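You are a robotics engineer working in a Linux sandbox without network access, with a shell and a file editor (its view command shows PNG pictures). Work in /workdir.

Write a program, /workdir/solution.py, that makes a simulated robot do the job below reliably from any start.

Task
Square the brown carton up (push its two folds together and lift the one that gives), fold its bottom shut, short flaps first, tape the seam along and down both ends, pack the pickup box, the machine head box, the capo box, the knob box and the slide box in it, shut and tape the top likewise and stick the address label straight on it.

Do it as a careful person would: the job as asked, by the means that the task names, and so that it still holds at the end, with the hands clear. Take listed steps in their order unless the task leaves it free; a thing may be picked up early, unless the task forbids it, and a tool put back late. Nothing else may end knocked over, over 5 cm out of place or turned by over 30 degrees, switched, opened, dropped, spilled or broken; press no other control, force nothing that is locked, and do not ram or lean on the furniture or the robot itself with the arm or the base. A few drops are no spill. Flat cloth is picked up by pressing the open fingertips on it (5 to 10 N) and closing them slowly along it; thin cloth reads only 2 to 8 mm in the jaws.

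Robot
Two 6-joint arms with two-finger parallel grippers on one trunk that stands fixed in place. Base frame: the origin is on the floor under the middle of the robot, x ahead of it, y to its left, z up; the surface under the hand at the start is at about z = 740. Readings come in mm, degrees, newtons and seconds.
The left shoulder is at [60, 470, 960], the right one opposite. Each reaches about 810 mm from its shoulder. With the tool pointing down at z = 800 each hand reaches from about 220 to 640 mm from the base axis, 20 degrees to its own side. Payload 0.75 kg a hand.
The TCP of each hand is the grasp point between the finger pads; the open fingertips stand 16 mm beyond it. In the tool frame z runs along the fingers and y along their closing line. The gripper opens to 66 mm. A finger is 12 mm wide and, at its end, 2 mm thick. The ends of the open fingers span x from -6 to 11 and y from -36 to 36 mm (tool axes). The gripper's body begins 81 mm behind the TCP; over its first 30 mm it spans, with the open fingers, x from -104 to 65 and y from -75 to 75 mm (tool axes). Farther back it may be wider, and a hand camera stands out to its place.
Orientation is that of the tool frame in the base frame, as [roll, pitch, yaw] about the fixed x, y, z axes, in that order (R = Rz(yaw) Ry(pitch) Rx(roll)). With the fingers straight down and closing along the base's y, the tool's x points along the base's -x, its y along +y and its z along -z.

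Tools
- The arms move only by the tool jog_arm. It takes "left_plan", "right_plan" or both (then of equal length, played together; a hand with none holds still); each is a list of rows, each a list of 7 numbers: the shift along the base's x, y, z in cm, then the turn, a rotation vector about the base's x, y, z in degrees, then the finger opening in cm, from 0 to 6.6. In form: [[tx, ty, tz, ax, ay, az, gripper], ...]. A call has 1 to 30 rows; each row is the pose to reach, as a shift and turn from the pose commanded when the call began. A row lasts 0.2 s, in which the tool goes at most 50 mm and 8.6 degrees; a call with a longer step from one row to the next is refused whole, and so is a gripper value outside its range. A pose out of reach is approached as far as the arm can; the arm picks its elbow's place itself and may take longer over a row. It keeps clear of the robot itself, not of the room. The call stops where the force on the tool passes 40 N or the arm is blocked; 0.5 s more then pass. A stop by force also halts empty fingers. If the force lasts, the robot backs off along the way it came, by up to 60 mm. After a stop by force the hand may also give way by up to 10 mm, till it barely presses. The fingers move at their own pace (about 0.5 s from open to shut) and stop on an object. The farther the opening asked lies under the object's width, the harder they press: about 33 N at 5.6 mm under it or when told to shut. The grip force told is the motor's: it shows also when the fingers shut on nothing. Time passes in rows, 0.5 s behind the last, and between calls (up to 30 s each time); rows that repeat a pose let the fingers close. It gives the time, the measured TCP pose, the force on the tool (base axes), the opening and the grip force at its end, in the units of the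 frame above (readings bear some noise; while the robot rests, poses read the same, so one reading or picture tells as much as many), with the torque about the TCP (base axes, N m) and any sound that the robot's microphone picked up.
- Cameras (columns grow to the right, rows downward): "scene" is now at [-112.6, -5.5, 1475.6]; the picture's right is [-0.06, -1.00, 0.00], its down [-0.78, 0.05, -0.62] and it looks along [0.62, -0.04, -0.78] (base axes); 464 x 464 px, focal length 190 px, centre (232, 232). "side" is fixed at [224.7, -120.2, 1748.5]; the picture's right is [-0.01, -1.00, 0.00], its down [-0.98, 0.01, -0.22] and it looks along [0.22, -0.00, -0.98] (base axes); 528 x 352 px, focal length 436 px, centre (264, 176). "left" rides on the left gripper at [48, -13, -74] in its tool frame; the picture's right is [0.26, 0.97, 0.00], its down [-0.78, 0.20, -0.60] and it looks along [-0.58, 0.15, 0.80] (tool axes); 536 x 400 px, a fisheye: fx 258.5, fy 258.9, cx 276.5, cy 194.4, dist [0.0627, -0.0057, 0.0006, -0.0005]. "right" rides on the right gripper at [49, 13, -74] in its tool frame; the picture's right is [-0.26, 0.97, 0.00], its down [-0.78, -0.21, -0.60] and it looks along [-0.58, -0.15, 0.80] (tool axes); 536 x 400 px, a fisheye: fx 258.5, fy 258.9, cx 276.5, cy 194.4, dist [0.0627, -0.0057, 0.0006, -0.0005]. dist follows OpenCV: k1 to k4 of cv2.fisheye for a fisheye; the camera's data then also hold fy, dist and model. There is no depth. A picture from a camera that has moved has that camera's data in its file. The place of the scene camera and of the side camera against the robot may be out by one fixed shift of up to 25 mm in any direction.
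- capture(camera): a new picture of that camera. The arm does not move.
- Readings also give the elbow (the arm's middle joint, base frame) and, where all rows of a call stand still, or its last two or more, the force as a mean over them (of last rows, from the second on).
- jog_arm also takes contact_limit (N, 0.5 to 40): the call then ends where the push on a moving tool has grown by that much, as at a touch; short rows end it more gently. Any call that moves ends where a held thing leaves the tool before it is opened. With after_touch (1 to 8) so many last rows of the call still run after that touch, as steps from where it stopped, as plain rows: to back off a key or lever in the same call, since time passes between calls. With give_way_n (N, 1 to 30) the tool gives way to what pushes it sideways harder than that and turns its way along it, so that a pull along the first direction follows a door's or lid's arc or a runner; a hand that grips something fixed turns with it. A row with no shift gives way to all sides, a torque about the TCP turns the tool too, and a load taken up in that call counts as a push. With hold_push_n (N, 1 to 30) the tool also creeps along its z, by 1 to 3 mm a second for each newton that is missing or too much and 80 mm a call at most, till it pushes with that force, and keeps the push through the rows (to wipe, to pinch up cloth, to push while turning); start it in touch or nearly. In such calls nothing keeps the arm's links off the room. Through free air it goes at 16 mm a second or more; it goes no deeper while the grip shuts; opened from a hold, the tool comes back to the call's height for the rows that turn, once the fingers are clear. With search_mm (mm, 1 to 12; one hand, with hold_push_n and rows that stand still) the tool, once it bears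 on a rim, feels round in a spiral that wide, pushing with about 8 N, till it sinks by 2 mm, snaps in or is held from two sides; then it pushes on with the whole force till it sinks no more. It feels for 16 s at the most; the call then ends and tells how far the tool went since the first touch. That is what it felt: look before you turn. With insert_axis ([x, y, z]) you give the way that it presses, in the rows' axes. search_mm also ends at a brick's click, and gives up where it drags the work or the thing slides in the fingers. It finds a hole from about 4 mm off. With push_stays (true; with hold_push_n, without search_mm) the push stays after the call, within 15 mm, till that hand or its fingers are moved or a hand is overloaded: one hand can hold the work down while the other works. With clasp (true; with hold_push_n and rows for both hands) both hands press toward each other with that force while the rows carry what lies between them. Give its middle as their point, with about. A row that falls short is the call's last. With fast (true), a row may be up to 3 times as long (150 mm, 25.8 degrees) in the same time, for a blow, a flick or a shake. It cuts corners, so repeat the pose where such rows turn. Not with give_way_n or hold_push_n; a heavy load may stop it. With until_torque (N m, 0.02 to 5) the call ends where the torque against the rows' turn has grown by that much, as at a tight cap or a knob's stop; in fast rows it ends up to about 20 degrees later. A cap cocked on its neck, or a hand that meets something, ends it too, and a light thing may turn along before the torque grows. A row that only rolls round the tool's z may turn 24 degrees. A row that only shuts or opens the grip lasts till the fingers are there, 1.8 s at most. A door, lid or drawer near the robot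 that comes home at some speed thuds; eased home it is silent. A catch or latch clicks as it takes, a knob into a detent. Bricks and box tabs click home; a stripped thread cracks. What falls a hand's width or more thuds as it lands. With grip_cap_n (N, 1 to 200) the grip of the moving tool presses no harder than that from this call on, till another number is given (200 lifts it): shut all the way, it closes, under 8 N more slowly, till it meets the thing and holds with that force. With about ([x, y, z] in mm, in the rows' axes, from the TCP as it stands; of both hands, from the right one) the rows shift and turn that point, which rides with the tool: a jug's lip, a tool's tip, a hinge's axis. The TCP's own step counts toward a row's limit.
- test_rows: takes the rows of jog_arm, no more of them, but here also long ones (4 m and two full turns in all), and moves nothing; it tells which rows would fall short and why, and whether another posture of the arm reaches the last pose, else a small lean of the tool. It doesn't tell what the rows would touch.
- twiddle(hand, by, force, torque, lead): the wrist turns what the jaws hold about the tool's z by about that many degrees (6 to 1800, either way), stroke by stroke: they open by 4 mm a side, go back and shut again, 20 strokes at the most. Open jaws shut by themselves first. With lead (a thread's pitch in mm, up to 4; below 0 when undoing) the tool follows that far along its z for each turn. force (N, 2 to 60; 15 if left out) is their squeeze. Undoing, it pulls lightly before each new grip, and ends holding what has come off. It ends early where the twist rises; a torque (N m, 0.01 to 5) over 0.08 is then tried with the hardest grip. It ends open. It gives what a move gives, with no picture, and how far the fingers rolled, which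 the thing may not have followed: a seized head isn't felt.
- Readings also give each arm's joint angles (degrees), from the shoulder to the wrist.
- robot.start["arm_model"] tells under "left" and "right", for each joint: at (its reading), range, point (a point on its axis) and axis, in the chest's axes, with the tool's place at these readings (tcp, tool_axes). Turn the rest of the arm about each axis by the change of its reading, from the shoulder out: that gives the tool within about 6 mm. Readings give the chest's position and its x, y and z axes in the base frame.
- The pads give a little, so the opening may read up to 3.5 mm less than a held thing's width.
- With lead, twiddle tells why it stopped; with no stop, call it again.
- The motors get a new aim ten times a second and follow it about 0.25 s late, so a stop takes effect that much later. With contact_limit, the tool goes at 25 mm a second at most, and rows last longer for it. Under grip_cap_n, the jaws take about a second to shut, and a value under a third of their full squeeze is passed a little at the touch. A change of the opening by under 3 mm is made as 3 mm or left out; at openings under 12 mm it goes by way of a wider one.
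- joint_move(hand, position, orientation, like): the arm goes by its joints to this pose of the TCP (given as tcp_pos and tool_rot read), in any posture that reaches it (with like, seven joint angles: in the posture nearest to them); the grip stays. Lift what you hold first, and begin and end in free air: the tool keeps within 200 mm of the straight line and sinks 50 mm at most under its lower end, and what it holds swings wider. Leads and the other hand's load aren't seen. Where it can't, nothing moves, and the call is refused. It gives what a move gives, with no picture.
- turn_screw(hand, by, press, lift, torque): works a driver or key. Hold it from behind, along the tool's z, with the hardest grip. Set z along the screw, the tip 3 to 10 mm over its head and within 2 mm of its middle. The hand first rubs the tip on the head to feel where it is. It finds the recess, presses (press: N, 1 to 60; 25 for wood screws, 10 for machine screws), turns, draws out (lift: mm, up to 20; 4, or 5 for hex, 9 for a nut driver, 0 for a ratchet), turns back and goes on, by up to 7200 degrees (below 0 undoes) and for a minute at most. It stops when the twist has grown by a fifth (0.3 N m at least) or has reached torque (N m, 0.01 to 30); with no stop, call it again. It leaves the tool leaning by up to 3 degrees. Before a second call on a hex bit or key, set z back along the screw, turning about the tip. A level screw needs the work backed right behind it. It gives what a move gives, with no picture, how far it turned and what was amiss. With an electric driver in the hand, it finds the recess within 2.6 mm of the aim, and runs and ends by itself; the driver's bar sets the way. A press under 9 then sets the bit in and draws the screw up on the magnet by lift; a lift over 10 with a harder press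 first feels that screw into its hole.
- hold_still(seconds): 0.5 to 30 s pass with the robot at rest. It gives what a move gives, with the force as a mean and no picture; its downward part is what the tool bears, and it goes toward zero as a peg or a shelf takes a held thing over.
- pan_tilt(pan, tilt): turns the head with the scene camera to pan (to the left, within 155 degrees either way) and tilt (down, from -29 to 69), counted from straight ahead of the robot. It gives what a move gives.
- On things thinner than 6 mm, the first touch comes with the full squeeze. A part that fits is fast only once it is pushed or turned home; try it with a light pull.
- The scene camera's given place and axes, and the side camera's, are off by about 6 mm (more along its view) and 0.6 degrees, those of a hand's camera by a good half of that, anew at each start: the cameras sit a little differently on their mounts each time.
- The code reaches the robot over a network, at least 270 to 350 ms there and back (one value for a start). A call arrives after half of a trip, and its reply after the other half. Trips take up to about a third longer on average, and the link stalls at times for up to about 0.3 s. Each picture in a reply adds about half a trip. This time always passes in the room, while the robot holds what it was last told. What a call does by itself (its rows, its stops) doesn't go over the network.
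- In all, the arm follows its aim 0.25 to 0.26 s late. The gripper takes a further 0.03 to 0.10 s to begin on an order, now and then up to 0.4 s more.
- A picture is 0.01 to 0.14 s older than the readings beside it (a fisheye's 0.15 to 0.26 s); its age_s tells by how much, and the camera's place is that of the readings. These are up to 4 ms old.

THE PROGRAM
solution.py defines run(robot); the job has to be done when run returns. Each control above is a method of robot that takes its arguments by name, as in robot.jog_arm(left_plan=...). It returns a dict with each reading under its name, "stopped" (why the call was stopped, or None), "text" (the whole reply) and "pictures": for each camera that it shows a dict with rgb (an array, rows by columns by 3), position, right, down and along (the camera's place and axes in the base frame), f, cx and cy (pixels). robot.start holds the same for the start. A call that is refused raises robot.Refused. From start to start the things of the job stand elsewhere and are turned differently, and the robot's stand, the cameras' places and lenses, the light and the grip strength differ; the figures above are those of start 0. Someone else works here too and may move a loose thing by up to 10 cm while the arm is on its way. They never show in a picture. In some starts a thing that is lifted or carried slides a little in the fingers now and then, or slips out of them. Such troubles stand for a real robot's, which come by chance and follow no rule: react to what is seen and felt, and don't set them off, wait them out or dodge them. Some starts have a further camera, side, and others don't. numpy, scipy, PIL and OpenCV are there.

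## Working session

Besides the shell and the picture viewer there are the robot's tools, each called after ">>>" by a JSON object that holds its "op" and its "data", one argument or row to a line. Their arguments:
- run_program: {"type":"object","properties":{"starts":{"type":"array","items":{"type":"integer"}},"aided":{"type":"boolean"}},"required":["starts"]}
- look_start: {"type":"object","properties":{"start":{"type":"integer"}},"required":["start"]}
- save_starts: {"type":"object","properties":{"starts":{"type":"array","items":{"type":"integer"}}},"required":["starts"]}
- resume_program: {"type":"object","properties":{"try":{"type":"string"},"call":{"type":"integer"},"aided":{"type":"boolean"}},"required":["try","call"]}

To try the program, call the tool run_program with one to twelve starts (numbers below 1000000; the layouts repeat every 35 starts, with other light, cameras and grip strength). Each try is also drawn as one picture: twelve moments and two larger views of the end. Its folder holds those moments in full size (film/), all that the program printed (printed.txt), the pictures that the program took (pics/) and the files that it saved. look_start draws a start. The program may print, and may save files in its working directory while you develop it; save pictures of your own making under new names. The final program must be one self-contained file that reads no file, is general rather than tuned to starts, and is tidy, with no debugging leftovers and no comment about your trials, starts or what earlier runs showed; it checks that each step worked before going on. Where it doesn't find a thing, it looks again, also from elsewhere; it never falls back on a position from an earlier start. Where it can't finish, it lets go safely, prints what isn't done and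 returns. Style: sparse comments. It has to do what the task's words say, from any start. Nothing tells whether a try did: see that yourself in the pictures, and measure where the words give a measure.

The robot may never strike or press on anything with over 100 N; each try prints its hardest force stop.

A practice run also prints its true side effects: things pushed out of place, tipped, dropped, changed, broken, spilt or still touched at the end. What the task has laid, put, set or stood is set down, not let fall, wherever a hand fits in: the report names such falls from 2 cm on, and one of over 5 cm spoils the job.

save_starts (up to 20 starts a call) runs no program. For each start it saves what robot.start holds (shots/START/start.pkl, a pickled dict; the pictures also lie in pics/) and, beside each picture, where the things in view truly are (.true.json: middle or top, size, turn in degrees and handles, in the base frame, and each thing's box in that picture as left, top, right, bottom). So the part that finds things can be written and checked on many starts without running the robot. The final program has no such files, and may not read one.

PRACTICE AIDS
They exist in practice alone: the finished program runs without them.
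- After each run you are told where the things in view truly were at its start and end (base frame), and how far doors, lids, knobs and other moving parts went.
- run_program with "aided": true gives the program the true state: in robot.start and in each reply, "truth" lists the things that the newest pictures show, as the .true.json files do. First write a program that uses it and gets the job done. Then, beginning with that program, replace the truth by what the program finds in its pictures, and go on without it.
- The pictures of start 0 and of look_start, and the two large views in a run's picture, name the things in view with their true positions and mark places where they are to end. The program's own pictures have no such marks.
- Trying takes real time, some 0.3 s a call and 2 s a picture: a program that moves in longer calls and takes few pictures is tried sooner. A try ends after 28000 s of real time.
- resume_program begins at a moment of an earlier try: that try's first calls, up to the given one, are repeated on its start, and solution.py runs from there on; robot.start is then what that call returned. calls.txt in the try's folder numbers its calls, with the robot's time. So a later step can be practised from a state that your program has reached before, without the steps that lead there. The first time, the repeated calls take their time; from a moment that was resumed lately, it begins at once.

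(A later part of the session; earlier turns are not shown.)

```bash
cd /workdir/dev; cat aid.py cart.py flap.py gunlib.py; cat mk.sh dry.py p.sh q.sh pics.sh
```

```text
import pickle
np.set_printoptions(precision=1,suppress=True,linewidth=200)
def truth(r): return {t['name']:t for t in r.get('truth',[])}
def cstate(r):
    T=truth(r); s=''
    c=T.get('brown carton')
    if c: s+=f"C{[int(x) for x in c['centre']]} yaw{c['yaw']:.0f} tilt{c['tilt']} "
    for n,t in sorted(T.items()):
        if 'now' in t and 'carton' in n: s+=''.join(w[0] for w in n.split()[2:])+f"={t['now']:g} "
    return s
def log(*a):
    with open('log.txt','a') as f: print(*a,file=f)
def show(rig,tag,*arms):
    log(f"{tag} t{rig.reply['clock']:.0f}",*[f"{a.name[0]}{a.now.p} e{a.now.p-a.aim.p} F{a.force} w{a.width}" for a in arms],'|',cstate(rig.reply), *[l for l in rig.reply['text'].split('\n') if 'sound' in l or 'heard' in l])
def snap(rig,*cams):
    for c in cams: r=rig.robot.capture(camera=c)
    return r
def goto(rig,goals,grip=None):
    for a,p in goals.items():
        q=a.ik(p,a.q)
        if q is None: raise Trouble(f'{a.name} no ik {p.p}')
        rig.travel(a,q,grip)
CAMT={'left':Pose(V(48,-13,-74),axes(V(-0.58,0.15,0.80),x=V(0.26,0.97,0))),'right':Pose(V(49,13,-74),axes(V(-0.58,-0.15,0.80),x=V(-0.26,0.97,0)))}
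def look(h,target,along,dist,up):
    return Pose(target-unit(along)*dist,axes(along,y=np.asarray(up,float)))@CAMT[h].inv()
import io, base64
class Counted:
    def __init__(s,robot,n=0): s._r=robot; s.n=n; s.start=robot.start; s.Refused=robot.Refused
    def __getattr__(s,k):
        f=getattr(s._r,k)
        def g(**kw):
            s.n+=1
            return f(**kw)
        return g
def checkpoint(name,obj,robot):
    class P(pickle.Pickler):
        def persistent_id(s,o):
            if o is robot: return 'robot'
            if isinstance(o,type) and globals().get(o.__name__) is o and o.__module__==Pose.__module__: return o.__name__
            if isinstance(o,np.ndarray) and o.dtype==np.uint8 and o.size>50000: return 'none'
    with open(f'ck_{name}.pkl','wb') as f:
        pickle.dump(robot.n,f); P(f).dump(obj)
    log('CHECKPOINT',name,robot.n)
def restore(robot):
    class U(pickle.Unpickler):
        def persistent_load(s,k): return robot if k=='robot' else None if k=='none' else globals()[k]
    f=io.BytesIO(base64.b64decode(CKPT)); robot.n=pickle.load(f)
    o=U(f).load(); rig=getattr(o,'rig',o)
    if not hasattr(rig,'room'):
        rig.room=Room(); rig.dice=np.random.default_rng(0)
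        for a in rig.arms: a.cargo=np.zeros((0,4))
    for a in rig.arms:
        if not hasattr(a,'astray'): a.astray=True
    return o
def sync(rig,*arms):
    for a in arms:
        a.way[:]=0; a.trim[:]=0; q=a.ik(a.now+EZ*25,a.q); s=a.fk(q+a.lead(q,a.way))
        rig.take(rig.robot.joint_move(hand=a.name,position=s.p.tolist(),orientation=Rotation.from_matrix(s.R).as_euler('xyz',degrees=True).tolist(),like=np.insert(q,2,0).tolist())); a.q=q; a.sent=s
def tip(p,Rm): return Pose(p-Rm[:,2]*16,Rm)
def cal20(rig):
    L,R=rig.arms
    L.offset,L.shift=V(0.31,0.33,-0.47,-1.32,-0.31,-1.17),V(-3.56,-1.61,-0.31)
    R.offset,R.shift=V(0.95,-0.05,0.29,-3.31,1.71,2.29),V(6.71,3.86,0.81)
def sounds(rig): return [l for l in rig.reply['text'].split('\n') if not l.startswith(('left_','right_','clock','chest','head','left joints','right joints'))]
def view(arm,target,along,dist,zmin=800,avoid=()):
    """feasible pose whose camera sits at target-along*dist and looks roughly at target"""
    best=None
    for extra in (0,40,80,120,160,220):
      for roll in range(-180,180,20):
        for ax in (0,15,30,-15):
          for ay in (0,20,-20):
            P=look(arm.name,target,along,dist+extra,EZ if abs(unit(along)[2])<0.95 else EX)
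            C=P@CAMT[arm.name]; C=C@Pose((0,0,0),Rz(roll)@Rx(-ax)@Ry(ay)); P=C@CAMT[arm.name].inv()
            pts=P@np.array([[0,36,16],[0,-36,16],[65,0,-62],[-104,0,-100],[-104,0,-150],[0,75,-81],[0,-75,-81],[0,0,-200.]])
            if pts[:,2].min()<zmin: continue
            q=arm.ik(P,arm.q)
            if q is None or np.any(q<Q_LOW+5) or np.any(q>Q_HIGH-5): continue
            if any(clearance(arm.balls(q),b)<10 for b in avoid): continue
            cost=extra*0.5+abs(roll)*0.2+abs(ax)+abs(ay)+np.abs(q-arm.q).max()*0.1
            if best is None or cost<best[0]: best=(cost,P)
      if best: return best[1]
    raise Trouble('no view')
def start_for(arm,poses):
    ok=[q for q in arm.postures(poses[0]) if arm.follow(dense(poses),q) is not None]
    return min(ok,key=lambda q:np.abs(q-arm.q).max(),default=None)
def furnish(rig,T):
    for n,t in T.items():
        if n.endswith(' box'): rig.room.put(n,Pose(t['centre'],Rz(t['yaw'])),t['size'])
        if n=='address label': rig.room.put('feeder',Pose(V(*t['centre'][:2],778),Rz(t['yaw'])),(130,130,78))
        if n=='red tape gun' and t['centre'][2]<780: rig.room.put('gun',Pose(t['centre'],Rz(t['yaw'])),(306,124,58))
DRY=False
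def why(rig,arm,poses,ignore=()):
    poses=dense(poses)
    if not arm.postures(poses[0]): print('no posture; wrist dist',np.linalg.norm(poses[0].p-poses[0].R[:,2]*HAND-arm.shoulder))
    for first in arm.postures(poses[0]):
        path=arm.follow(poses,first)
        if path is None: print('cannot follow from',first); continue
        Q=np.array(path); gaps={}
        for n in rig.room.blocks:
            if n in ignore: continue
            g=rig.room.gauge([m for m in rig.room.blocks if m!=n]); gaps[n]=round(min(g(arm.balls(q)) for q in path))
        o=rig.other(arm); gaps['arm']=round(min(clearance(arm.balls(q),o.balls(o.q)) for q in path))
        print(Q[0],Q[-1],'slack',round(min((Q-Q_LOW).min(),(Q_HIGH-Q).min())),'jerk',round(np.abs(np.diff(Q,axis=0)).max(initial=0)),{k:g for k,g in gaps.items() if g<25})
def wall(rig):
    T=truth(rig.reply)
    for n in ('left','right'):
        if f'brown carton {n} wall' in T: return T[f'brown carton {n} wall']['now']
    return 180-T['brown carton back wall']['now']
def geo(rig):
    T=truth(rig.reply); c=T['brown carton']; yaw=c['yaw']; u=Rz(yaw)@EX; c0=V(*c['centre']); c0[2]=TABLE+3.3
    return yaw,u,Rz(yaw)@EY,c0-120*u,c0+120*u,wall(rig)
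def shift_box(rig,A,name,to,yaw_to):
    t=truth(snap(rig,'side'))[name]; c=V(*t['centre'])
    head=heading(c-A.shoulder); yaw=head+wrap(t['yaw']-head,180)
    T=Pose(c+EZ*4,pointing(yaw,10))
    goto(rig,{A:T+EZ*120},66); rig.move({A:T+EZ*40}); rig.settle(A); rig.move({A:T},step=10); rig.fingers(A,0)
    U=Pose(V(*to,c[2]+5),pointing(yaw_to,10))
    rig.move({A:[T+EZ*90,U+EZ*90,U+EZ*10]}); rig.move({A:U},step=5); rig.fingers(A,66); rig.move({A:U+EZ*120})
def rim(rig,expect=None):
    """frame at the middle of the upper rim; x along u; y from the front wall to the back wall or opposite"""
    if DRY and expect: return Pose(V(*expect[:3]),Rz(expect[3]))
    T=truth(rig.reply); c=T['brown carton']; Rm=Rz(c['yaw']); s=1 if c['centre'][2]>840 else -1
    th=wall(rig)
    return Pose(V(*c['centre'][:2],c['centre'][2]+51)+Rm@V(82*cosd(th),82*s*sind(th),0),Rm)
def flap_pt(F,i,a,r=55,off=6,along=0):
    """i: inward direction in F (unit x or y)"""
    i=np.asarray(i,float); h=-i*(122 if abs(i[0])>0.5 else 82)-EZ*(4 if abs(i[0])>0.5 else 0)+np.cross(EZ,i)*along
    return F@(h+r*(EZ*cosd(a)+i*sind(a))+off*(-i*cosd(a)+EZ*sind(a)))
def arc(F,i,a0,a1,Rm,**k): return [tip(flap_pt(F,i,a,**k),Rm) for a in np.linspace(a0,a1,int(abs(a1-a0)/12)+2)]
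def put_carton(rig,F,top=84): rig.room.put('carton',F+EZ*((top-(F.p[2]-TABLE))/2),(252,172,top+F.p[2]-TABLE))
def pair(rig,optsL,optsR,ig,grips=(0,0),top=6):
    """choose options for both arms (lists of equal-length pose lists), go there"""
    L,R=rig.arms; rated={}
    for A,opts in ((L,optsL),(R,optsR)):
        r=[(rig.rate(A,p,ig)[0]+0.01*i,i) for i,p in enumerate(opts)]; r=sorted(x for x in r if x[0]<1e9)[:top*3]
        rated[A]=[(c,i,[A.balls(q) for q in A.follow(opts[i],rig.rate(A,opts[i],ig)[1][0]) or rig.rate(A,opts[i],ig)[1]]) for c,i in r]
    best=None
    for cl,i,bl in rated[L]:
        for cr,j,br in rated[R]:
            n=max(len(bl),len(br)); gap=min(clearance(bl[t*len(bl)//n],br[t*len(br)//n]) for t in range(n))
            c=cl+cr+max(0,25-gap)*2
            if best is None or c<best[0]: best=(c,i,j,gap)
    log('pair',best,len(rated[L]),len(rated[R]))
    _,i,j,_=best
    rig.travel(L,rig.rate(L,optsL[i],ig)[1][0],grips[0]); rig.travel(R,rig.rate(R,optsR[j],ig)[1][0],grips[1])
    return i,j
def oris(heads,leans,rolls=(0,)): return [pointing(h,l,r) for l in leans for h in heads for r in rolls]
def straddle(F,s,sig,a,tau,w,r=50,ln=50,inset=30,down=0):
    """s=+1: hand at the -x end. sig=+1: long flap at -y. a: short flap angle, tau: tilt, w: opening"""
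    R0=pointing(0 if s>0 else 180,ln); Rm=Rx(-sig*tau)@R0
    i=EX*s
    p=-i*122-EZ*4+r*(EZ*cosd(a)+i*sind(a))+7*(-i*cosd(a)+EZ*sind(a))+EY*sig*(inset-82)-EZ*down
    inner=Rx(-sig*tau)@EY*sig
    return F@Pose(p-inner*w/2-Rm[:,2]*16,Rm)
def by_outer(F,s,sig,y,z,tau,w,r=50,ln=50):
    """outer fingertip at y from the long flap's hinge and z above it"""
    Rm=Rx(-sig*tau)@pointing(0 if s>0 else 180,ln); inner=Rx(-sig*tau)@EY*sig
    return F@Pose(V(-s*(122-r),sig*(y-82),z)+inner*w/2-Rm[:,2]*16,Rm)
def thumb(H,hand,which,e1,e2,z,ln,rho,w):
    """H: frame at the corner of the rim: x inward along the length. hand=+1: own long flap at -y."""
    zt=V(sind(ln),0,-cosd(ln)); t=V(cosd(ln),0,sind(ln)); o=-EY*hand*cosd(rho)+t*sind(rho)
    Rm=axes(zt,y=-o*hand)
    p=V(e1-122,hand*(e2-82),z)+o*w/2*(1 if which=='in' else -1)
    return H@Pose(p-zt*16,Rm),w
def closing(H,hand,ln=55,down=20,r=35,v=38):
    arc=[thumb(H,hand,'in',r*sind(a)-7*cosd(a),v,-4+r*cosd(a)+10*sind(a),ln,0,66) for a in (-45,-15,15,45,70,90)]
    hold=[thumb(H,hand,'in',r,v,z-down,ln,rho,w) for rho,w,z in ((0,66,7),(40,66,6),(70,66,3),(90,66,1),(102,55,1),(112,44,2))]
    free=[thumb(H,hand,'out',e1,e2,z,l,rho,w) for e1,e2,z,l,rho,w in ((r+18,53,22,(2*ln+24)/3,104,50),(r+12,53,24,(ln+48)/3,96,58),(42,53,26,24,90,66),(42,58,12,24,90,66),(42,60,-10,24,90,66))]
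    pre=(arc[0][0]+(EZ*70-H.R[:,0]*20),66); post=(free[-1][0]+EZ*100,66)
    return [pre]+arc+hold+free+[post]
ROLLER=V(141,-50,0); RR=12.0
def gun_at(P,n,d,phi):
    Rm=np.stack([n,-d,np.cross(d,n)],1)@Rz(-phi)
    return Pose(P-n*RR-Rm@ROLLER,Rm)
def gstate(rig,tag):
    R=rig.right; g=truth(rig.reply).get('red tape gun')
    if g: log(tag,'c',R.now.inv()@V(*g['centre']),'h',R.now.inv()@V(*g['handles'][0]),'tilt',g['tilt'],'F',R.force,'M',np.round(R.moment*100),'w',R.width,'e',R.now.p-R.aim.p,turn_of(R.now.R@R.aim.R.T),*[l for l in rig.reply['text'].split('\n') if 'sound' in l or 'heard' in l])
    else: log(tag,'no gun','F',R.force,'w',R.width)
def held(rig):
    R=rig.right; g=truth(rig.reply)['red tape gun']; T=R.now.inv(); a,b=T@V(*g['centre']),T@V(*g['handles'][0])
    d=a-b; d[1]=0; x=unit(d); Rm=np.stack([x,-EY,np.cross(x,-EY)],1)
    return Pose(b+x*93.5-EY*18.4,Rm).inv()
def gs(rig,tag,F,hold):
    R=rig.right; p=F.inv()@(R.now@hold.inv()@ROLLER); a=F.inv()@(R.aim@hold.inv()@ROLLER); g=truth(rig.reply).get('red tape gun')
    log(tag,'roller',p,'F',F.R.T@R.force,'w',R.width,'gc',np.round(R.now.inv()@V(*g['centre'])) if g else '',re.sub(r' [bfrl]tf=[-0-9.]*| (bw|rw|lbf|rbf|lw)=[-0-9.]*','',cstate(rig.reply)),*[l for l in rig.reply['text'].split('\n') if 'heard' in l])
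#!/bin/bash
# mk.sh [-c ckpt.pkl] files...
cd /workdir/dev; CK=None
if [ "$1" = "-c" ]; then CK="'$(base64 -w0 /workdir/$2)'"; python3 -c "import pickle;print('resume at call',pickle.load(open('/workdir/$2','rb')))"; shift; shift; fi
(cat core.py aid.py; echo "CKPT=$CK"; cat "$@") > ../solution.py; python3 -m py_compile ../solution.py; cat core.py aid.py > base.py
# dry run of solution.py against a kinematic mock: dry.py [start] 
import sys,os,pickle,json,runpy,numpy as np
from scipy.spatial.transform import Rotation
n=int(sys.argv[1]) if len(sys.argv)>1 else 20
os.makedirs('/tmp/dry',exist_ok=True); os.chdir('/tmp/dry')
if os.path.exists('log.txt'): os.remove('log.txt')
M=runpy.run_path('/workdir/solution.py'); G=M['run'].__globals__
G['DRY']=True
start=pickle.load(open(f'/workdir/shots/{n}/start.pkl','rb'))
T={}
for c in start['pictures']:
    for t in json.load(open(f'/workdir/shots/{n}/pics/000_{c}.true.json'))['things']: T[t['name']]=t
start['truth']=list(T.values())
class Refused(Exception): pass
class Mock:
    Refused=Refused
    def __init__(s):
        s.start=start; s.last=dict(start); s.arms={h:G['Arm'](h,start) for h in ('left','right')}
        if G.get('CKPT'):
            o=G['restore'](G['Counted'](s)); rig=getattr(o,'rig',o); s.arms={a.name:a for a in rig.arms}; s.last=dict(rig.reply); s.start=s.last
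        for a in s.arms.values(): a.offset=np.zeros(6); a.shift=np.zeros(3)
    def out(s):
        r=dict(s.last); r['stopped']=None; r['text']=''; r['pictures']={}; return r
    def set(s,a,pose,near):
        q=a.ik(pose,near)
        if q is None: q=near
        a.way=np.clip(a.way+(q-a.__dict__.get('qc',q))/0.15,-1,1); a.qc=q
        a.sent=pose; a.q=q; q=q-a.lead(q,a.way); p=a.fk(q)
        s.last[a.name+'_joint angles']=np.insert(q,2,0).tolist(); s.last[a.name+'_tcp_pos']=p.p.tolist(); s.last[a.name+'_tool_rot']=Rotation.from_matrix(p.R).as_euler('xyz',degrees=True).tolist()
    def jog_arm(s,left_plan=None,right_plan=None,**kw):
        for h,plan in (('left',left_plan),('right',right_plan)):
            if plan is None: continue
            a=s.arms[h]; base=a.sent; prev=base; s.last['clock']+=0.2*len(plan)
            for r in plan:
                pose=G['Pose'](base.p+np.array(r[:3])*10,G['turn'](r[3:6])@base.R); d,an=prev.gap(pose)
                if (d>50 or an>8.6) and not kw.get('fast'): raise Refused(f'{h} step {d:.0f} {an:.1f}')
                prev=pose; s.set(a,pose,a.q)
            c=G['clearance'](*[b.balls(b.q) for b in s.arms.values()])
            if c<15: print('arms close',round(c),h,a.fk(a.q).p)
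            s.last[h+'_gripper_width']=plan[-1][6]*10
        s.last['clock']+=0.9
        return s.out()
    def joint_move(s,hand,position,orientation,like=None):
        a=s.arms[hand]; s.set(a,G['Pose'](position,Rotation.from_euler('xyz',orientation,degrees=True).as_matrix()),np.array(like)[[0,1,3,4,5,6]] if like else a.q); return s.out()
    def hold_still(s,seconds): return s.out()
    def pan_tilt(s,**k): return s.out()
    def capture(s,camera): return {'pictures':{camera:start['pictures'][camera]},'truth':s.last['truth'],'text':'','stopped':None}
m=Mock(); M['run'](m); print('dry ok, clock',round(m.last['clock']))
#!/bin/bash
# print the newest run's log.txt
d=$(ls -d /workdir/runs/* | tail -1); echo $d; cut -c1-${2:-230} $d/log.txt | ${1:-cat}
#!/bin/bash
/workdir/dev/p.sh cat 400 | sed -E 's/ [bfrl]tf=[-0-9.]*//g; s/ (bw|rw)=[-0-9.]*//g; s/ w[0-9.]+//g; s/ tilt90//; s/ +/ /g; s/\[ /[/g' | if [ -z "$1" ]; then sed -E 's/ [lr]\[[^]]*\]//g'; else cat; fi
#!/bin/bash
# pics.sh cam scale cols [crop]  -> montage of newest run's pictures
cd /workdir; d=$(ls -d runs/* | tail -1); f=""
for p in $(ls $d/pics/*_$1.png | grep -v /000_); do f="$f $p${4:+@$4}"; done
python3 dev/mont.py v/a.png $2 $3 $f; echo $f | wc -w
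```

```bash
cd /workdir/dev; for f in e33.py e14.py e25.py e27.py e28.py e32.py lay.py clasp.py e16.py e17.py; do echo "#### $f"; cat $f; done; cat ../shots/20/pics/000_scene.true.json | head -c 3000
```

```text
#### e33.py
def rests(p,Rm,w):
    """pose with the lowest edge of the fingertips at height p[2] and their foremost edge over p"""
    c=np.array([[x,y,16] for x in (-6,6) for y in (-w/2-2,w/2+2)])@Rm.T
    d=unit(Rm[:,2]*V(1,1,0)); low=c[c[:,2]<c[:,2].min()+12]
    return Pose(p-EZ*c[:,2].min()-d*(low@d).max(),Rm)
TRIALS=[(45,90,0,49,0,66),(45,90,0,55,0,66),(55,90,0,42,0,66),(35,90,0,49,0,66)]
def run(robot):
    robot=Counted(robot); rig=Rig(robot); L,R=rig.arms; cal20(rig); furnish(rig,truth(robot.start))
    c=truth(robot.start)['brown carton']; yaw=c['yaw']; u=Rz(yaw)@EX; c0=V(*c['centre']); c0[2]=TABLE
    first=True
    for ll,lr,lw,rl,rr,rw in TRIALS:
        c=truth(rig.reply).get('brown carton',c); c0=V(*c['centre']); c0[2]=TABLE; u=Rz(c['yaw'])@EX
        A,B,C=c0-122*u,c0+122*u,c0+286*u
        PL=lambda s,z: rests(A+u*s+EZ*z,pointing(yaw,ll,lr),lw); PR=lambda s,z: rests(C-u*s+EZ*z,pointing(yaw+180,rl,rr),rw)
        if first:
            rig.begin(L,[[PL(-14,70),PL(-14,10)]],lw,('capo box','machine head box')); rig.begin(R,[[PR(-14,70),PR(-14,10)]],rw); first=False; checkpoint('a',rig,robot)
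        rig.move({L:(PL(-14,14),lw),R:(PR(-14,14),rw)},step=12); rig.settle(L,R)
        rig.move({L:PL(-14,-4),R:PR(-14,-4)},step=4); log('TRIAL',ll,lr,lw,rl,rr,rw); show(rig,'down',L,R)
        rig.move({L:PL(8,-4),R:PR(8,-4)},step=4); show(rig,'touch',L,R); snap(rig,'left','right')
        for s,z in ((22,-2),(22,14),(22,26),(34,26),(44,26)):
            if rig.move({L:PL(14,-3),R:PR(s,z)},step=4): return
            show(rig,f's{s} z{z}',L,R)
            if not DRY and wall(rig)>8: break
        else:
            rig.move({R:PR(22,4)},step=5); rig.move({L:PL(-14,3),R:PR(-14,6)},step=6); rig.move({L:PL(-14,24),R:PR(-14,24)},step=8); snap(rig,'scene')
            continue
        snap(rig,'scene','right'); checkpoint('open',rig,robot)
        for th in (30,45,60,75,90):
            P=rests(B+164*(cosd(th)*u+sind(th)*EZ)-EZ*6-14*u,pointing(yaw+180,rl,rr),rw)
            if rig.move({L:PL(6,-4),R:P},step=8): return
            show(rig,f'th{th}',L,R)
        snap(rig,'scene','right'); checkpoint('up',rig,robot)
        return
#### e14.py
def run(robot):
    robot=Counted(robot); rig=restore(robot); L,R=rig.arms
    yaw,u,v,A,B,th0=geo(rig)
    rig.move({R:R.aim+(u*12+EZ*6)},step=4)
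    rig.move({R:R.aim+(u*60+EZ*30)},step=6); show(rig,'off',R)
    rig.move({L:L.aim+(-u*40+EZ*120),R:R.aim+EZ*60}); snap(rig,'side')
    yaw,u,v,A,B,th=geo(rig)
    furnish(rig,truth(rig.reply)); rig.room.put('carton',Pose((A+B)/2+EZ*80,Rz(yaw)),(250,262,165))
    goto(rig,{L:Pose(V(350,350,1000),pointing(-20,20))})
    c=(A+B)/2+EZ*80+u*80*cosd(th)
    K=Pose(c,np.stack([u,-EZ,v],1))
    K2=Pose(V(385,-170,740+131),Rz(-45)@Rx(180))
    opts=[];keys=[]
    for yw in (0,20,-20,35):
        for sgn in (1,-1):
            z=V(-sind(yw),0,cosd(yw))
            G=Pose(V(80*cosd(th),-82,-100),axes(z,y=EY*sgn))
            mid=[K+EZ*25]+[Pose(V(*K.toward(K2,t).p[:2],740+(175 if t<0.9 else 160)),K.toward(K2,t).R) for t in (0.25,0.5,0.75,1)]+[K2+EZ*15]
            opts.append([K@G@Pose((0,0,-70)),K@G]+[m@G for m in mid]); keys.append((yw,sgn))
    k=rig.begin(R,opts,30,ignore=('carton',)); P=opts[k]; log(keys[k],R.q)
    rig.settle(R); rig.move({R:P[1]},step=10); rig.fingers(R,0); show(rig,'pinched',R); snap(rig,'scene')
    R.load=0.1
    for p in P[2:]:
        rig.move({R:p},step=10,swing=4); show(rig,'turn',R); snap(rig,'scene')
    checkpoint('air',rig,robot)
    rig.move({R:P[-1]-0+0 if 0 else P[-1]+-EZ*15},step=4); show(rig,'down',R); snap(rig,'scene')
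    rig.fingers(R,30); R.load=0; rig.move({R:R.aim+EZ*90})
    snap(rig,'scene','side'); show(rig,'end')
    for t in truth(rig.reply).values():
        if 'carton' in t['name']: log(*[x for k,x in t.items() if k not in('box','moves','shut_open')])
    checkpoint('d',rig,robot)
#### e25.py
def insist(rig,arm,pose,way,most=12,step=6):
    """Push on along a direction till the reading is level with the pose."""
    extra=0
    for _ in range(3):
        lag=(pose.p-arm.now.p)@way
        if lag<1.5 or extra>=most: break
        extra=min(most,extra+lag); rig.move({arm:pose+way*extra},step=step)
    return (pose.p-arm.now.p)@way
def run(robot):
    robot=Counted(robot); rig=restore(robot); L,R=rig.arms
    F=rim(rig); put_carton(rig,F); ig=('carton',); log(F.p,heading(F.R[:,0]))
    T=lambda p,Rm: F@Pose(np.asarray(p,float)-Rm[:,2]*16,Rm)
    def by(p,Rm,side,w=66):
        y=Rm[:,1]*np.sign(Rm[:,1]@side); return T(p-y*(w/2+1),Rm)
    I=Pose(); y0=44
    W=pointing(90,0)
    sh=lambda s,a,r,y=0: flap_pt(I,EX*s,a,r=r,off=3)+EY*y
    lg=lambda s,a,r,x,off=5: flap_pt(I,EY*s,a,r=r,off=off)+EX*x
    wed=[T(sh(-1,a,66,y0)-EX*34,W) for a in (-22,0,20,40,60,75,90)]
    wed=[wed[0]+EZ*45]+wed+[T((12,y0,-11),W),T((-14,y0,-13),W),T((-3,y0,-27),W)]
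    rig.move({R:R.aim+V(-40,-120,0)})
    def left(ln,ro):
        Rh=pointing(0,ln,ro); r=66*cosd(ln)-1; Rm=pointing(0,45)
        a=[by(sh(1,a,r,20),Rh,EZ) for a in (20,45,65,80,90)]
        b=[by(lg(1,a,r,-80,4),Rx(ro)@Rm,EY) for a,r,ro in ((-25,64,0),(0,64,0),(20,64,5),(40,64,10),(60,62,15),(75,58,20),(90,54,24),(102,54,24))]
        return [a[0]+EZ*60]+a,[a[0]+(EZ*20-F.R[:,0]*30),T((-180,-40,70),Rm),T((-165,-140,60),Rm)]+b
    Rs=[(l,ro) for l in (38,34,42) for ro in (90,-90)]
    k=rig.begin(L,[sum(left(*x),[]) for x in Rs],66,ig); a,b=left(*Rs[k]); log('left',Rs[k],L.q)
    rig.begin(R,[wed],66,ig); rig.settle(L,R)
    rig.move({L:a[1:]},step=8); show(rig,'left short',L)
    rig.move({R:wed[1:8]},step=8); show(rig,'right short',L,R)
    for p in wed[8:]:
        rig.move({R:p},step=5); show(rig,'wedge',L,R); log('   at',F.inv()@R.now.p,F.inv()@L.now.p)
    snap(rig,'scene','right')
    rig.move({L:[a[2],b[0]]},step=12); show(rig,'left up',R)
    rig.move({L:b[1:4]},step=20); show(rig,'left off',R); snap(rig,'scene','left')
    checkpoint('wedge',rig,robot)
    if not DRY and truth(rig.reply)['brown carton left bottom flap']['now']<84: return
    F=rim(rig); b=left(*Rs[k])[1]
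    for p in b[4:]:
        if rig.move({L:p},step=8): return
        show(rig,'A',L,R)
        if L.now.gap(L.aim)[0]>32: return
    snap(rig,'scene')
    if rig.move({R:T((10,y0+10,90),W)},step=12): return
    show(rig,'wedge out',L)
    checkpoint('A',rig,robot)
    F=rim(rig)
    def pull(W2):
        c=[T(lg(-1,a,62,-60,6),W2) for a in (-30,0,20,40,60,75,90,97)]
        return [T((10,y0+10,95),W2),T((-40,115,95),W2)]+c
    opts=[pull(pointing(h,l,h-90)) for h,l in ((130,25),(125,30),(120,35))]
    k=int(np.argmin([rig.rate(R,[R.aim]+o,ig)[0] for o in opts])); c=opts[k]; log('B',k)
    rig.move({R:[(c[0],0),c[1],c[2]]})
    for p in c[3:]:
        if rig.move({R:p},step=8): return
        show(rig,'B',L,R)
    snap(rig,'scene','left','right')
    checkpoint('B',rig,robot)
    rig.move({R:T((60,40,110),W)},step=15); show(rig,'right off',L)
    rig.move({L:L.aim+(EZ*85-F.R[:,1]*15)},step=8); show(rig,'left up',L); snap(rig,'scene')
    F=rim(rig); Rm=pointing(0,45)
    for p in ((-88,-40,80),(-88,0,80),(-88,0,50),(-88,0,30),(-88,0,10),(-88,0,-8)):
        if rig.move({L:T(p,Rm)},step=8): return
        show(rig,'span',L)
    snap(rig,'scene','left','right','side')
    checkpoint('span',rig,robot)
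#### e27.py
def gs(rig,tag,F,hold):
    R=rig.right; p=F.inv()@(R.now@hold.inv()@ROLLER); a=F.inv()@(R.aim@hold.inv()@ROLLER); g=truth(rig.reply).get('red tape gun')
    log(tag,'roller',p,'aim',a,'F',F.R.T@R.force,'w',R.width,'gc',np.round(R.now.inv()@V(*g['centre'])) if g else '',re.sub(r' [bfrl]tf=[-0-9.]*| (bw|rw|lbf|rbf)=[-0-9.]*','',cstate(rig.reply)),*[l for l in rig.reply['text'].split('\n') if 'heard' in l])
def run(robot):
    robot=Counted(robot); rig=restore(robot); L,R=rig.arms
    rig.move({L:L.aim+-EZ*7},step=4); show(rig,'firm',L)
    F=rim(rig); rig.room.put('carton',F+-EZ*90,(252,172,190))
    G=Pose((584,-495,769),Rz(7))
    hold=Pose(V(-52,-18.4,0),pointing(0,48,180)); T=G@hold
    rig.begin(R,[[T+EZ*70,T,T+EZ*250]],55,('gun',)); rig.room.drop('gun'); rig.move({R:T+EZ*45}); rig.settle(R); show(rig,'above',R)
    for h in (10,2):
        rig.move({R:T+EZ*h},step=10); gstate(rig,f'h{h}')
    snap(rig,'right')
    rig.fingers(R,0); gstate(rig,'shut')
    R.load=0.5
    rig.move({R:T+EZ*80},step=8); gstate(rig,'lift')
    rig.move({R:T+EZ*250}); gstate(rig,'lift2'); snap(rig,'right')
    hold=Pose(hold.p,pointing(0,58,180)) if DRY else held(rig)
    log('hold',hold.p,turn_of(hold.R@pointing(0,48,180).T))
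    R.cargo=np.array([[*(hold.inv()@V(*p)),r] for *p,r in ((25,7,0,62),(141,-50,0,30),(90,-30,0,35),(-130,-18,0,20))])
    u=F.R[:,0]
    at=lambda x,z,phi: gun_at(F@V(x,0,z-12),-EZ,-u,phi)@hold
    way=[at(160,40,12),at(160,-48,12),at(136,-48,12),at(136,10,12),at(0,10,12),at(-110,10,12)]
    rig.begin(R,[way[:5]],None,('carton',)); rig.move({R:way[1]}); rig.settle(R); gs(rig,'before',F,hold); snap(rig,'scene','right')
    rig.keep=(F,hold)
    checkpoint('gun',rig,robot)
    for x in (140,130,122):
        rig.move({R:at(x,-48,12)},step=4); gs(rig,f'x{x}',F,hold)
    for x,z in ((122,-30),(122,-10),(120,3),(110,6),(90,5),(50,5),(10,5)):
        rig.move({R:at(x,z,12)},step=5); gs(rig,f'x{x} z{z}',F,hold)
    snap(rig,'scene')
    checkpoint('half',(rig),robot)
    rig.move({L:L.aim+EZ*40},step=8); gs(rig,'left up',F,hold)
    rig.move({L:L.aim+(EZ*20-u*150)}); 
    for x,z in ((-30,5),(-70,5),(-105,5)):
        rig.move({R:at(x,z,12)},step=5); gs(rig,f'x{x} z{z}',F,hold)
    snap(rig,'scene','side','left','right')
    rig.keep=(F,hold)
    checkpoint('far',rig,robot)
#### e28.py
def run(robot):
    robot=Counted(robot); rig=restore(robot); L,R=rig.arms
    F,hold=rig.keep; u=F.R[:,0]
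    at=lambda x,z,phi: gun_at(F@V(x,0,z-12),-EZ,-u,phi)@hold
    for x in (140,130,124):
        rig.move({R:at(x,-48,12)},step=4); gs(rig,f'x{x}',F,hold)
    for x,z in ((124,-20),(124,5),(124,17),(112,20),(102,12),(90,7),(50,7),(10,7)):
        rig.move({R:at(x,z,12)},step=5); gs(rig,f'x{x} z{z}',F,hold)
    snap(rig,'scene')
    checkpoint('half',(rig),robot)
    rig.move({L:L.aim+EZ*40},step=8); gs(rig,'left up',F,hold)
    rig.move({L:L.aim+(EZ*20-u*150)}); snap(rig,'left')
    for x,z in ((-30,7),(-70,7),(-105,7)):
        rig.move({R:at(x,z,12)},step=5); gs(rig,f'x{x} z{z}',F,hold)
    snap(rig,'scene','side','left')
    checkpoint('far',rig,robot)
#### e32.py
def run(robot):
    robot=Counted(robot); rig=restore(robot); L,R=rig.arms
    F,hold=rig.keep; snap(rig,'right'); hold=held(rig) if not DRY else hold; snap(rig,'side'); F=F if DRY else rim(rig); u=F.R[:,0]; v=F.R[:,1]
    at=lambda x,y,z,phi: gun_at(F@V(x,y,z-12),-EZ,-u,phi)@hold
    def go(x,y,z,phi,step=10,always=False):
        rig.move({R:at(x,y,z,phi)},step=step,swing=3); p=F.inv()@(R.now@hold.inv()@ROLLER)
        h=[l[7:] for l in rig.reply['text'].split('\n') if 'heard' in l]
        if h or always: log('  ',(x,y,z,phi),p,'F',F.R.T@R.force,cstate(rig.reply)[:32],*h)
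        return ''.join(h)
    def away(x,y,phi):
        for z in range(40,200,10):
            if 'snap' in go(x,y,z,phi): break
    go(250,0,80,12,25)
    for phi in (-30,12):
        log('cut',phi); go(60,0,60,phi,25); go(60,0,24,phi); rig.settle(R,within=1)
        for z in (14,12,11,10,9,8,7,5,3):
            if go(60,0,z,phi,2,True): break
        go(40,0,z,phi,4,True); away(40,0,phi)
    log('tilt'); go(60,0,24,12); go(60,0,4,12,3); go(40,0,4,12,4); go(40,0,22,12,4)
    for phi in (25,35,45): go(40,0,22+max(0,phi-35),phi,4,True)
    go(40,0,40,12); away(40,0,12)
    for y in (10,16,22,28):
        log('side',y); go(60,y,24,12,20); rig.settle(R); 
        if go(60,y,3,12,3,True): away(60,y,12)
        go(60,y,40,12)
    go(170,0,60,12,25)
    Rm=pointing(0,45); T=lambda p: F@Pose(np.asarray(p,float)-Rm[:,2]*16,Rm)
    rig.begin(L,[[T((-30,0,60)),T((-30,0,0))]],66,('carton',)); rig.move({L:T((-30,0,20))}); rig.settle(L); rig.move({L:T((-30,0,-18))},step=5); show(rig,'hold',L)
    checkpoint('w',rig,robot)
    log('wall'); go(160,0,-50,12,20); rig.settle(R)
    for x in (138,132,128,124,120,116,112):
        if go(x,0,-50,12,3,True): break
    for z in (-30,-10,0): go(x,0,z,12,4,True)
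    snap(rig,'scene')
    checkpoint('x',rig,robot)
#### lay.py
import json,glob,numpy as np
from PIL import Image,ImageDraw
def things(n):
    T={}
    for f in glob.glob(f'/workdir/shots/{n}/pics/000_*.true.json'):
        for t in json.load(open(f))['things']: T[t['name']]=t
    return T
if __name__=='__main__':
    W,H=210,130; im=Image.new('RGB',(W*7,H*5),'white'); d=ImageDraw.Draw(im); k=0.14
    names=set()
    for n in range(35):
        T=things(n); ox,oy=(n%7)*W,(n//7)*H; names|=set(T)
        P=lambda x,y:(ox+W/2-y*k-10,oy+H-(x-50)*k)
        d.rectangle((ox,oy,ox+W,oy+H),outline='grey'); d.text((ox+2,oy+2),str(n),fill='black')
        def rect(c,yaw,a,b,col,fill=None):
            u=np.array([np.cos(np.radians(yaw)),np.sin(np.radians(yaw))]); v=np.array([-u[1],u[0]])
            d.polygon([P(*(np.array(c[:2])+u*i*a/2+v*j*b/2)) for i,j in((1,1),(1,-1),(-1,-1),(-1,1))],outline=col,fill=fill)
        for s in (470,-470):
            x,y=P(60,s); pts=[P(60+560*np.cos(a),s+560*np.sin(a)) for a in np.radians(np.arange(-80,81,5))]
            d.line([p for p in pts if ox<p[0]<ox+W],fill=(210,210,210))
        for nm,t in T.items():
            if nm=='brown carton':
                u=np.array([np.cos(np.radians(t['yaw'])),np.sin(np.radians(t['yaw']))]); rect(np.array(t['centre'][:2])+82*u,t['yaw'],408,265,'brown',(235,210,170))
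        for nm,t in T.items():
            if nm.endswith(' box'): rect(t['centre'],t['yaw'],*t['size'][:2],'blue','blue')
            if nm=='label feeder': rect(t['centre'],t['yaw'],*t['size'][:2],'black','black')
            if nm=='address label': rect(t['centre'],t['yaw'],*t['size'][:2],'magenta')
            if nm=='red tape gun': rect(t['centre'],t['yaw'],*t['size'][:2],'red'); x,y=P(*t['handles'][0][:2]); d.ellipse((x-2,y-2,x+2,y+2),fill='red')
        x,y=P(400,0); d.line((x-3,y,x+3,y),fill='green'); d.line((x,y-3,x,y+3),fill='green')
    im.save('/workdir/v/a.png'); print(names)
#### clasp.py
def clasp_tool(side,a,w,half,e=25,off=0):
    """tool pose relative to the middle point: hand on the side -a*side... returns (p offset,R)"""
    z=a*side*cosd(e)+w*sind(e); Rm=axes(z,x=w)
    return Pose(-a*side*(half+17+off),Rm)
def clasp_turn(rig,c,a,half,by,c2,top,yaw_by=0,e=25,squeeze=15,pics=()):
    """a: unit axis from the left hand to the right hand"""
    L,R=rig.arms; w=turn(-a*by/2)@-EZ
    rel=lambda arm,off: clasp_tool(arm.side,a,w,half,e,off)
    frames=[Pose(c+EZ*3),Pose(V(c[0],c[1],c[2]+0.6*(top-c[2])),turn(a*by*0.1))]+[Pose(V(*(c+(c2-c)*t)[:2],top),Rz(yaw_by*t)@turn(a*by*t)) for t in (0.25,0.5,0.75)]+[Pose(V(c2[0],c2[1],top),Rz(yaw_by)@turn(a*by)),Pose(c2+EZ*10,Rz(yaw_by)@turn(a*by))]
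    end=Pose(c2-EZ*2,Rz(yaw_by)@turn(a*by))
    q={}
    for arm in rig.arms:
        pre=rel(arm,30)+c
        q[arm]=start_for(arm,[pre+EZ*130,pre]+[f@rel(arm,-squeeze) for f in frames]+[end@rel(arm,30),end@rel(arm,30)+EZ*80]); log(arm.name,q[arm])
    for arm in rig.arms: rig.travel(arm,q[arm],66)
    rig.move({arm:rel(arm,20)+c for arm in rig.arms}); rig.settle(L,R)
    rig.move({arm:rel(arm,-squeeze)+c for arm in rig.arms},step=6); show(rig,'squeezed',L,R); snap(rig,*pics) if pics else 0
    rig.move({arm:[f@rel(arm,-squeeze) for f in frames[:4]] for arm in rig.arms},step=10,swing=4); show(rig,'half',L,R); snap(rig,*pics) if pics else 0
    rig.move({arm:[f@rel(arm,-squeeze) for f in frames[4:]] for arm in rig.arms},step=10,swing=4); show(rig,'turned',L,R)
    rig.move({arm:end@rel(arm,-squeeze) for arm in rig.arms},step=4); show(rig,'down',L,R)
    rig.move({arm:end@rel(arm,30) for arm in rig.arms},step=8); show(rig,'free',L,R); snap(rig,*pics) if pics else 0
    rig.move({arm:arm.aim+EZ*80 for arm in rig.arms})
#### e16.py
def run(robot):
    robot=Counted(robot); rig=restore(robot); L,R=rig.arms
    F=rim(rig); put_carton(rig,F); yaw=heading(F.R[:,0]); log(F.p,yaw)
    ig=('carton',)
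    rig.move({R:R.aim+V(0,-200,0)})
    RL=oris([yaw,yaw+15,yaw-15],[40,50]); RR=oris([yaw+180,yaw+150,yaw+120],[25,15,35])
    aL=lambda a0,a1,Rm: [tip(flap_pt(F,EX,a,r=55),Rm) for a in np.linspace(a0,a1,8)]
    aR=lambda a0,a1,Rm: [tip(flap_pt(F,-EX,a,r=55),Rm) for a in np.linspace(a0,a1,8)]
    oL=[[aL(30,95,Rm)[0]+EZ*70]+aL(30,95,Rm) for Rm in RL]; oR=[[aR(-20,95,Rm)[0]+EZ*70]+aR(-20,95,Rm) for Rm in RR]
    i,j=pair(rig,oL,oR,ig)
    rig.move({L:oL[i][1:]},step=6); show(rig,'L',L)
    rig.move({R:oR[j][1:]},step=6); show(rig,'R',L,R); snap(rig,'scene')
    checkpoint('held',rig,robot)
    rig.move({L:L.aim+EZ*110,R:R.aim+EZ*110},step=10); snap(rig,'scene'); show(rig,'off')
    F=rim(rig)
    rig.move({L:L.aim+V(0,100,0),R:R.aim+V(0,-100,0)})
    RL=oris([yaw-20,yaw-35,yaw],[50,60,40]); RR=oris([yaw+90,yaw+110,yaw+70],[35,25,45])
    aL=lambda a0,a1,Rm: [tip(flap_pt(F,-EY,a,r=62,along=-30),Rm) for a in np.linspace(a0,a1,8)]
    aR=lambda a0,a1,Rm: [tip(flap_pt(F,EY,a,r=62,along=-30),Rm) for a in np.linspace(a0,a1,8)]
    oL=[[aL(-20,95,Rm)[0]+EZ*70]+aL(-20,95,Rm) for Rm in RL]; oR=[[aR(-20,95,Rm)[0]+EZ*70]+aR(-20,95,Rm) for Rm in RR]
    i,j=pair(rig,oL,oR,ig)
    checkpoint('long',rig,robot)
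    for k in range(1,9):
        rig.move({L:oL[i][k],R:oR[j][k]},step=6); show(rig,f'k{k}',L,R)
        if k%2==0: snap(rig,'scene')
    checkpoint('shut',rig,robot)
    rig.move({L:L.aim+EZ*110,R:R.aim+EZ*110},step=10); snap(rig,'scene'); show(rig,'off')
    checkpoint('off',rig,robot)
#### e17.py
def run(robot):
    robot=Counted(robot); rig=restore(robot); L,R=rig.arms
    c=V(381,-160,877); K=Pose(c,Rz(-47)); K2=Pose(V(372,-150,877),Rz(-75))
    P=K2@K.inv()@R.aim
    rig.move({R:P},step=10,swing=4); rig.move({R:P+-EZ*13},step=4)
    rig.fingers(R,30); R.load=0; rig.move({R:R.aim+V(-10,-30,60)}); rig.move({R:R.aim+V(0,-150,0)})
    snap(rig,'side'); show(rig,'put')
    F=rim(rig,(372,-150,922,-75)); put_carton(rig,F); yaw=heading(F.R[:,0]); log(F.p,yaw)
    checkpoint('put',rig,robot)
    ig=('carton',); sig=-1
    LN={}
    S=lambda A,a,tau=0,w=60,ln=None,**k: straddle(F,A.side,sig,a,tau,w,ln=ln or LN[A],**k)
    lns=(50,45,55,40,60,35,65)
    for A in (R,L):
        out=-F.R[:,0]*A.side
        opts=[[S(A,-30,ln=ln)+(EZ*60+out*30)]+[S(A,a,ln=ln) for a in (-30,0,45,90)]+[S(A,90,t,20,ln=ln) for t in (35,70)]+[S(A,90,70,20,ln=ln)+out*75,S(A,90,70,20,ln=ln)+(out*95+EZ*90)] for ln in lns]
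        log(A.name,[round(rig.rate(A,P,ig)[0],1) for P in opts]); LN[A]=lns[rig.begin(A,opts,60,ig)]
    rig.move({A:S(A,-30) for A in (L,R)}); rig.settle(L,R)
    rig.move({L:[S(L,a) for a in (0,30,60,90)]+[S(L,90,down=4)]},step=8); show(rig,'L',L)
    rig.move({R:[S(R,a) for a in (-10,10,30,50,70,90)]+[S(R,90,down=4)]},step=6); show(rig,'R',L,R); snap(rig,'scene')
    checkpoint('held',rig,robot)
    for tau,w in ((20,50),(35,40),(50,30),(60,24),(70,20)):
        rig.move({A:(S(A,90,tau,w,down=4),w) for A in (L,R)},step=6,swing=4); show(rig,f'tau{tau}',L,R); snap(rig,'scene')
    checkpoint('tilted',rig,robot)
    rig.move({A:A.aim+-F.R[:,0]*A.side*75 for A in (L,R)},step=6); show(rig,'out',L,R); snap(rig,'scene')
    rig.move({A:A.aim+(EZ*90-F.R[:,0]*A.side*20) for A in (L,R)}); snap(rig,'scene','side');show(rig,'up')
    checkpoint('out',rig,robot)
{"time_s": 0.0, "things": [{"name": "brown carton", "centre": [449.0, -114.0, 742.0], "size": [240.0, 101.0, 4.0], "yaw": -72.0, "tilt": 0, "foot_top_z": [740.0, 743.0]}, {"name": "pickup box", "centre": [465.0, 287.0, 759.0], "size": [88.0, 52.0, 38.0], "yaw": 102.0, "tilt": 0, "foot_top_z": [740.0, 778.0], "box": [185, 216, 204, 230]}, {"name": "brown carton inside", "top": [407.0, -128.0, 823.0], "size": [228.0, 148.0], "yaw": -72.0}, {"name": "machine head box", "centre": [428.0, 164.0, 756.0], "size": [96.0, 52.0, 32.0], "yaw": 68.0, "tilt": 0, "foot_top_z": [740.0, 772.0], "box": [206, 223, 229, 242]}, {"name": "capo box", "centre": [327.0, 122.0, 753.0], "size": [78.0, 42.0, 26.0], "yaw": 124.0, "tilt": 0, "foot_top_z": [740.0, 766.0], "box": [213, 243, 233, 259]}, {"name": "knob box", "centre": [588.0, 58.0, 754.0], "size": [56.0, 40.0, 28.0], "yaw": -26.0, "tilt": 0, "foot_top_z": [740.0, 768.0], "box": [237, 204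, 249, 217]}, {"name": "slide box", "centre": [621.0, -58.0, 756.0], "size": [72.0, 32.0, 32.0], "yaw": -55.0, "tilt": 0, "foot_top_z": [740.0, 772.0], "box": [258, 202, 273, 214]}, {"name": "address label", "centre": [580.0, 274.0, 815.0], "size": [76.0, 114.0, 0.0], "yaw": -99.0, "tilt": 0, "foot_top_z": [814.0, 816.0], "box": [190, 191, 211, 208]}, {"name": "brown carton left bottom flap", "centre": [353.0, -104.0, 748.0], "handles": [[331.0, -138.0, 749.0]], "moves": "turns", "axis": [0.31, -0.95, 0.03], "pivot": [392.0, -91.0, 748.0], "now": 0.0, "shut_open": [90.0, 0.0], "box": [255, 242, 293, 263]}, {"name": "brown carton front bottom flap", "centre": [362.0, -143.0, 742.0], "handles": [[319.0, -116.0, 742.0]], "moves": "turns", "axis": [-0.31, 0.95, 0.0], "pivot": [401.0, -130.0, 742.0], "now": 0.0, "shut_open": [90.0, 0.0], "box": [255, 244, 310, 265]}, {"name": "brown carton left wall", "centre": [436.0, -76.0, 748.0], "moves": "turns", "axis": [-0.95, -0.31, 0.0], "pivot": [462.0, -152.0, 749.0], "now": 2.0, "shut_open": [90.0, 0.0], "box": [249, 227, 287, 248]}, {"name": "brown carton back bottom flap", "centre": [413.0, -295.0, 751.0], "handles": [[394.0, -342.0, 751.0]], "moves": "turns", "axis": [0.31, -0.95, 0.0], "pivot": [451.0, -282.0, 751.0], "now": 0.0, "shut_open": [90.0, 0.0], "box": [288, 235, 343, 258]}, {"name": "brown carton back wall", "centre": [499.0, -266.0, 751.0], "moves": "turns", "axis": [-0.95, -0.31, 0.0], "pivot": [537.0, -380.0, 749.0], "now": 178.0, "shut_open": [90.0, 0.0], "box": [280, 219, 335, 243]}, {"name": "brown carton left top flap", "centre": [519.0, -49.0, 748.0], "handles": [[550.0, -39.0, 748.0]], "moves": "turns", "axis": [-0.31, 0.95, -0.03], "pivot": [481.0, -62.0, 748.0], "now": 0.0, "shut_open": [90.0, 0.0], "box":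 [246, 215, 280, 232]}, {"name": "brown carton front top flap", "centre": [536.0, -86.0, 742.0], "handles": [[566.0, -76.0, 742.0]], "moves": "turns", "axis": [0.31, -0.95, 0.0], "pivot": [497.0, -98.0, 742.0], "now": 0.0, "shut_open": [90.0, 0.0]}, {"name": "bro
```

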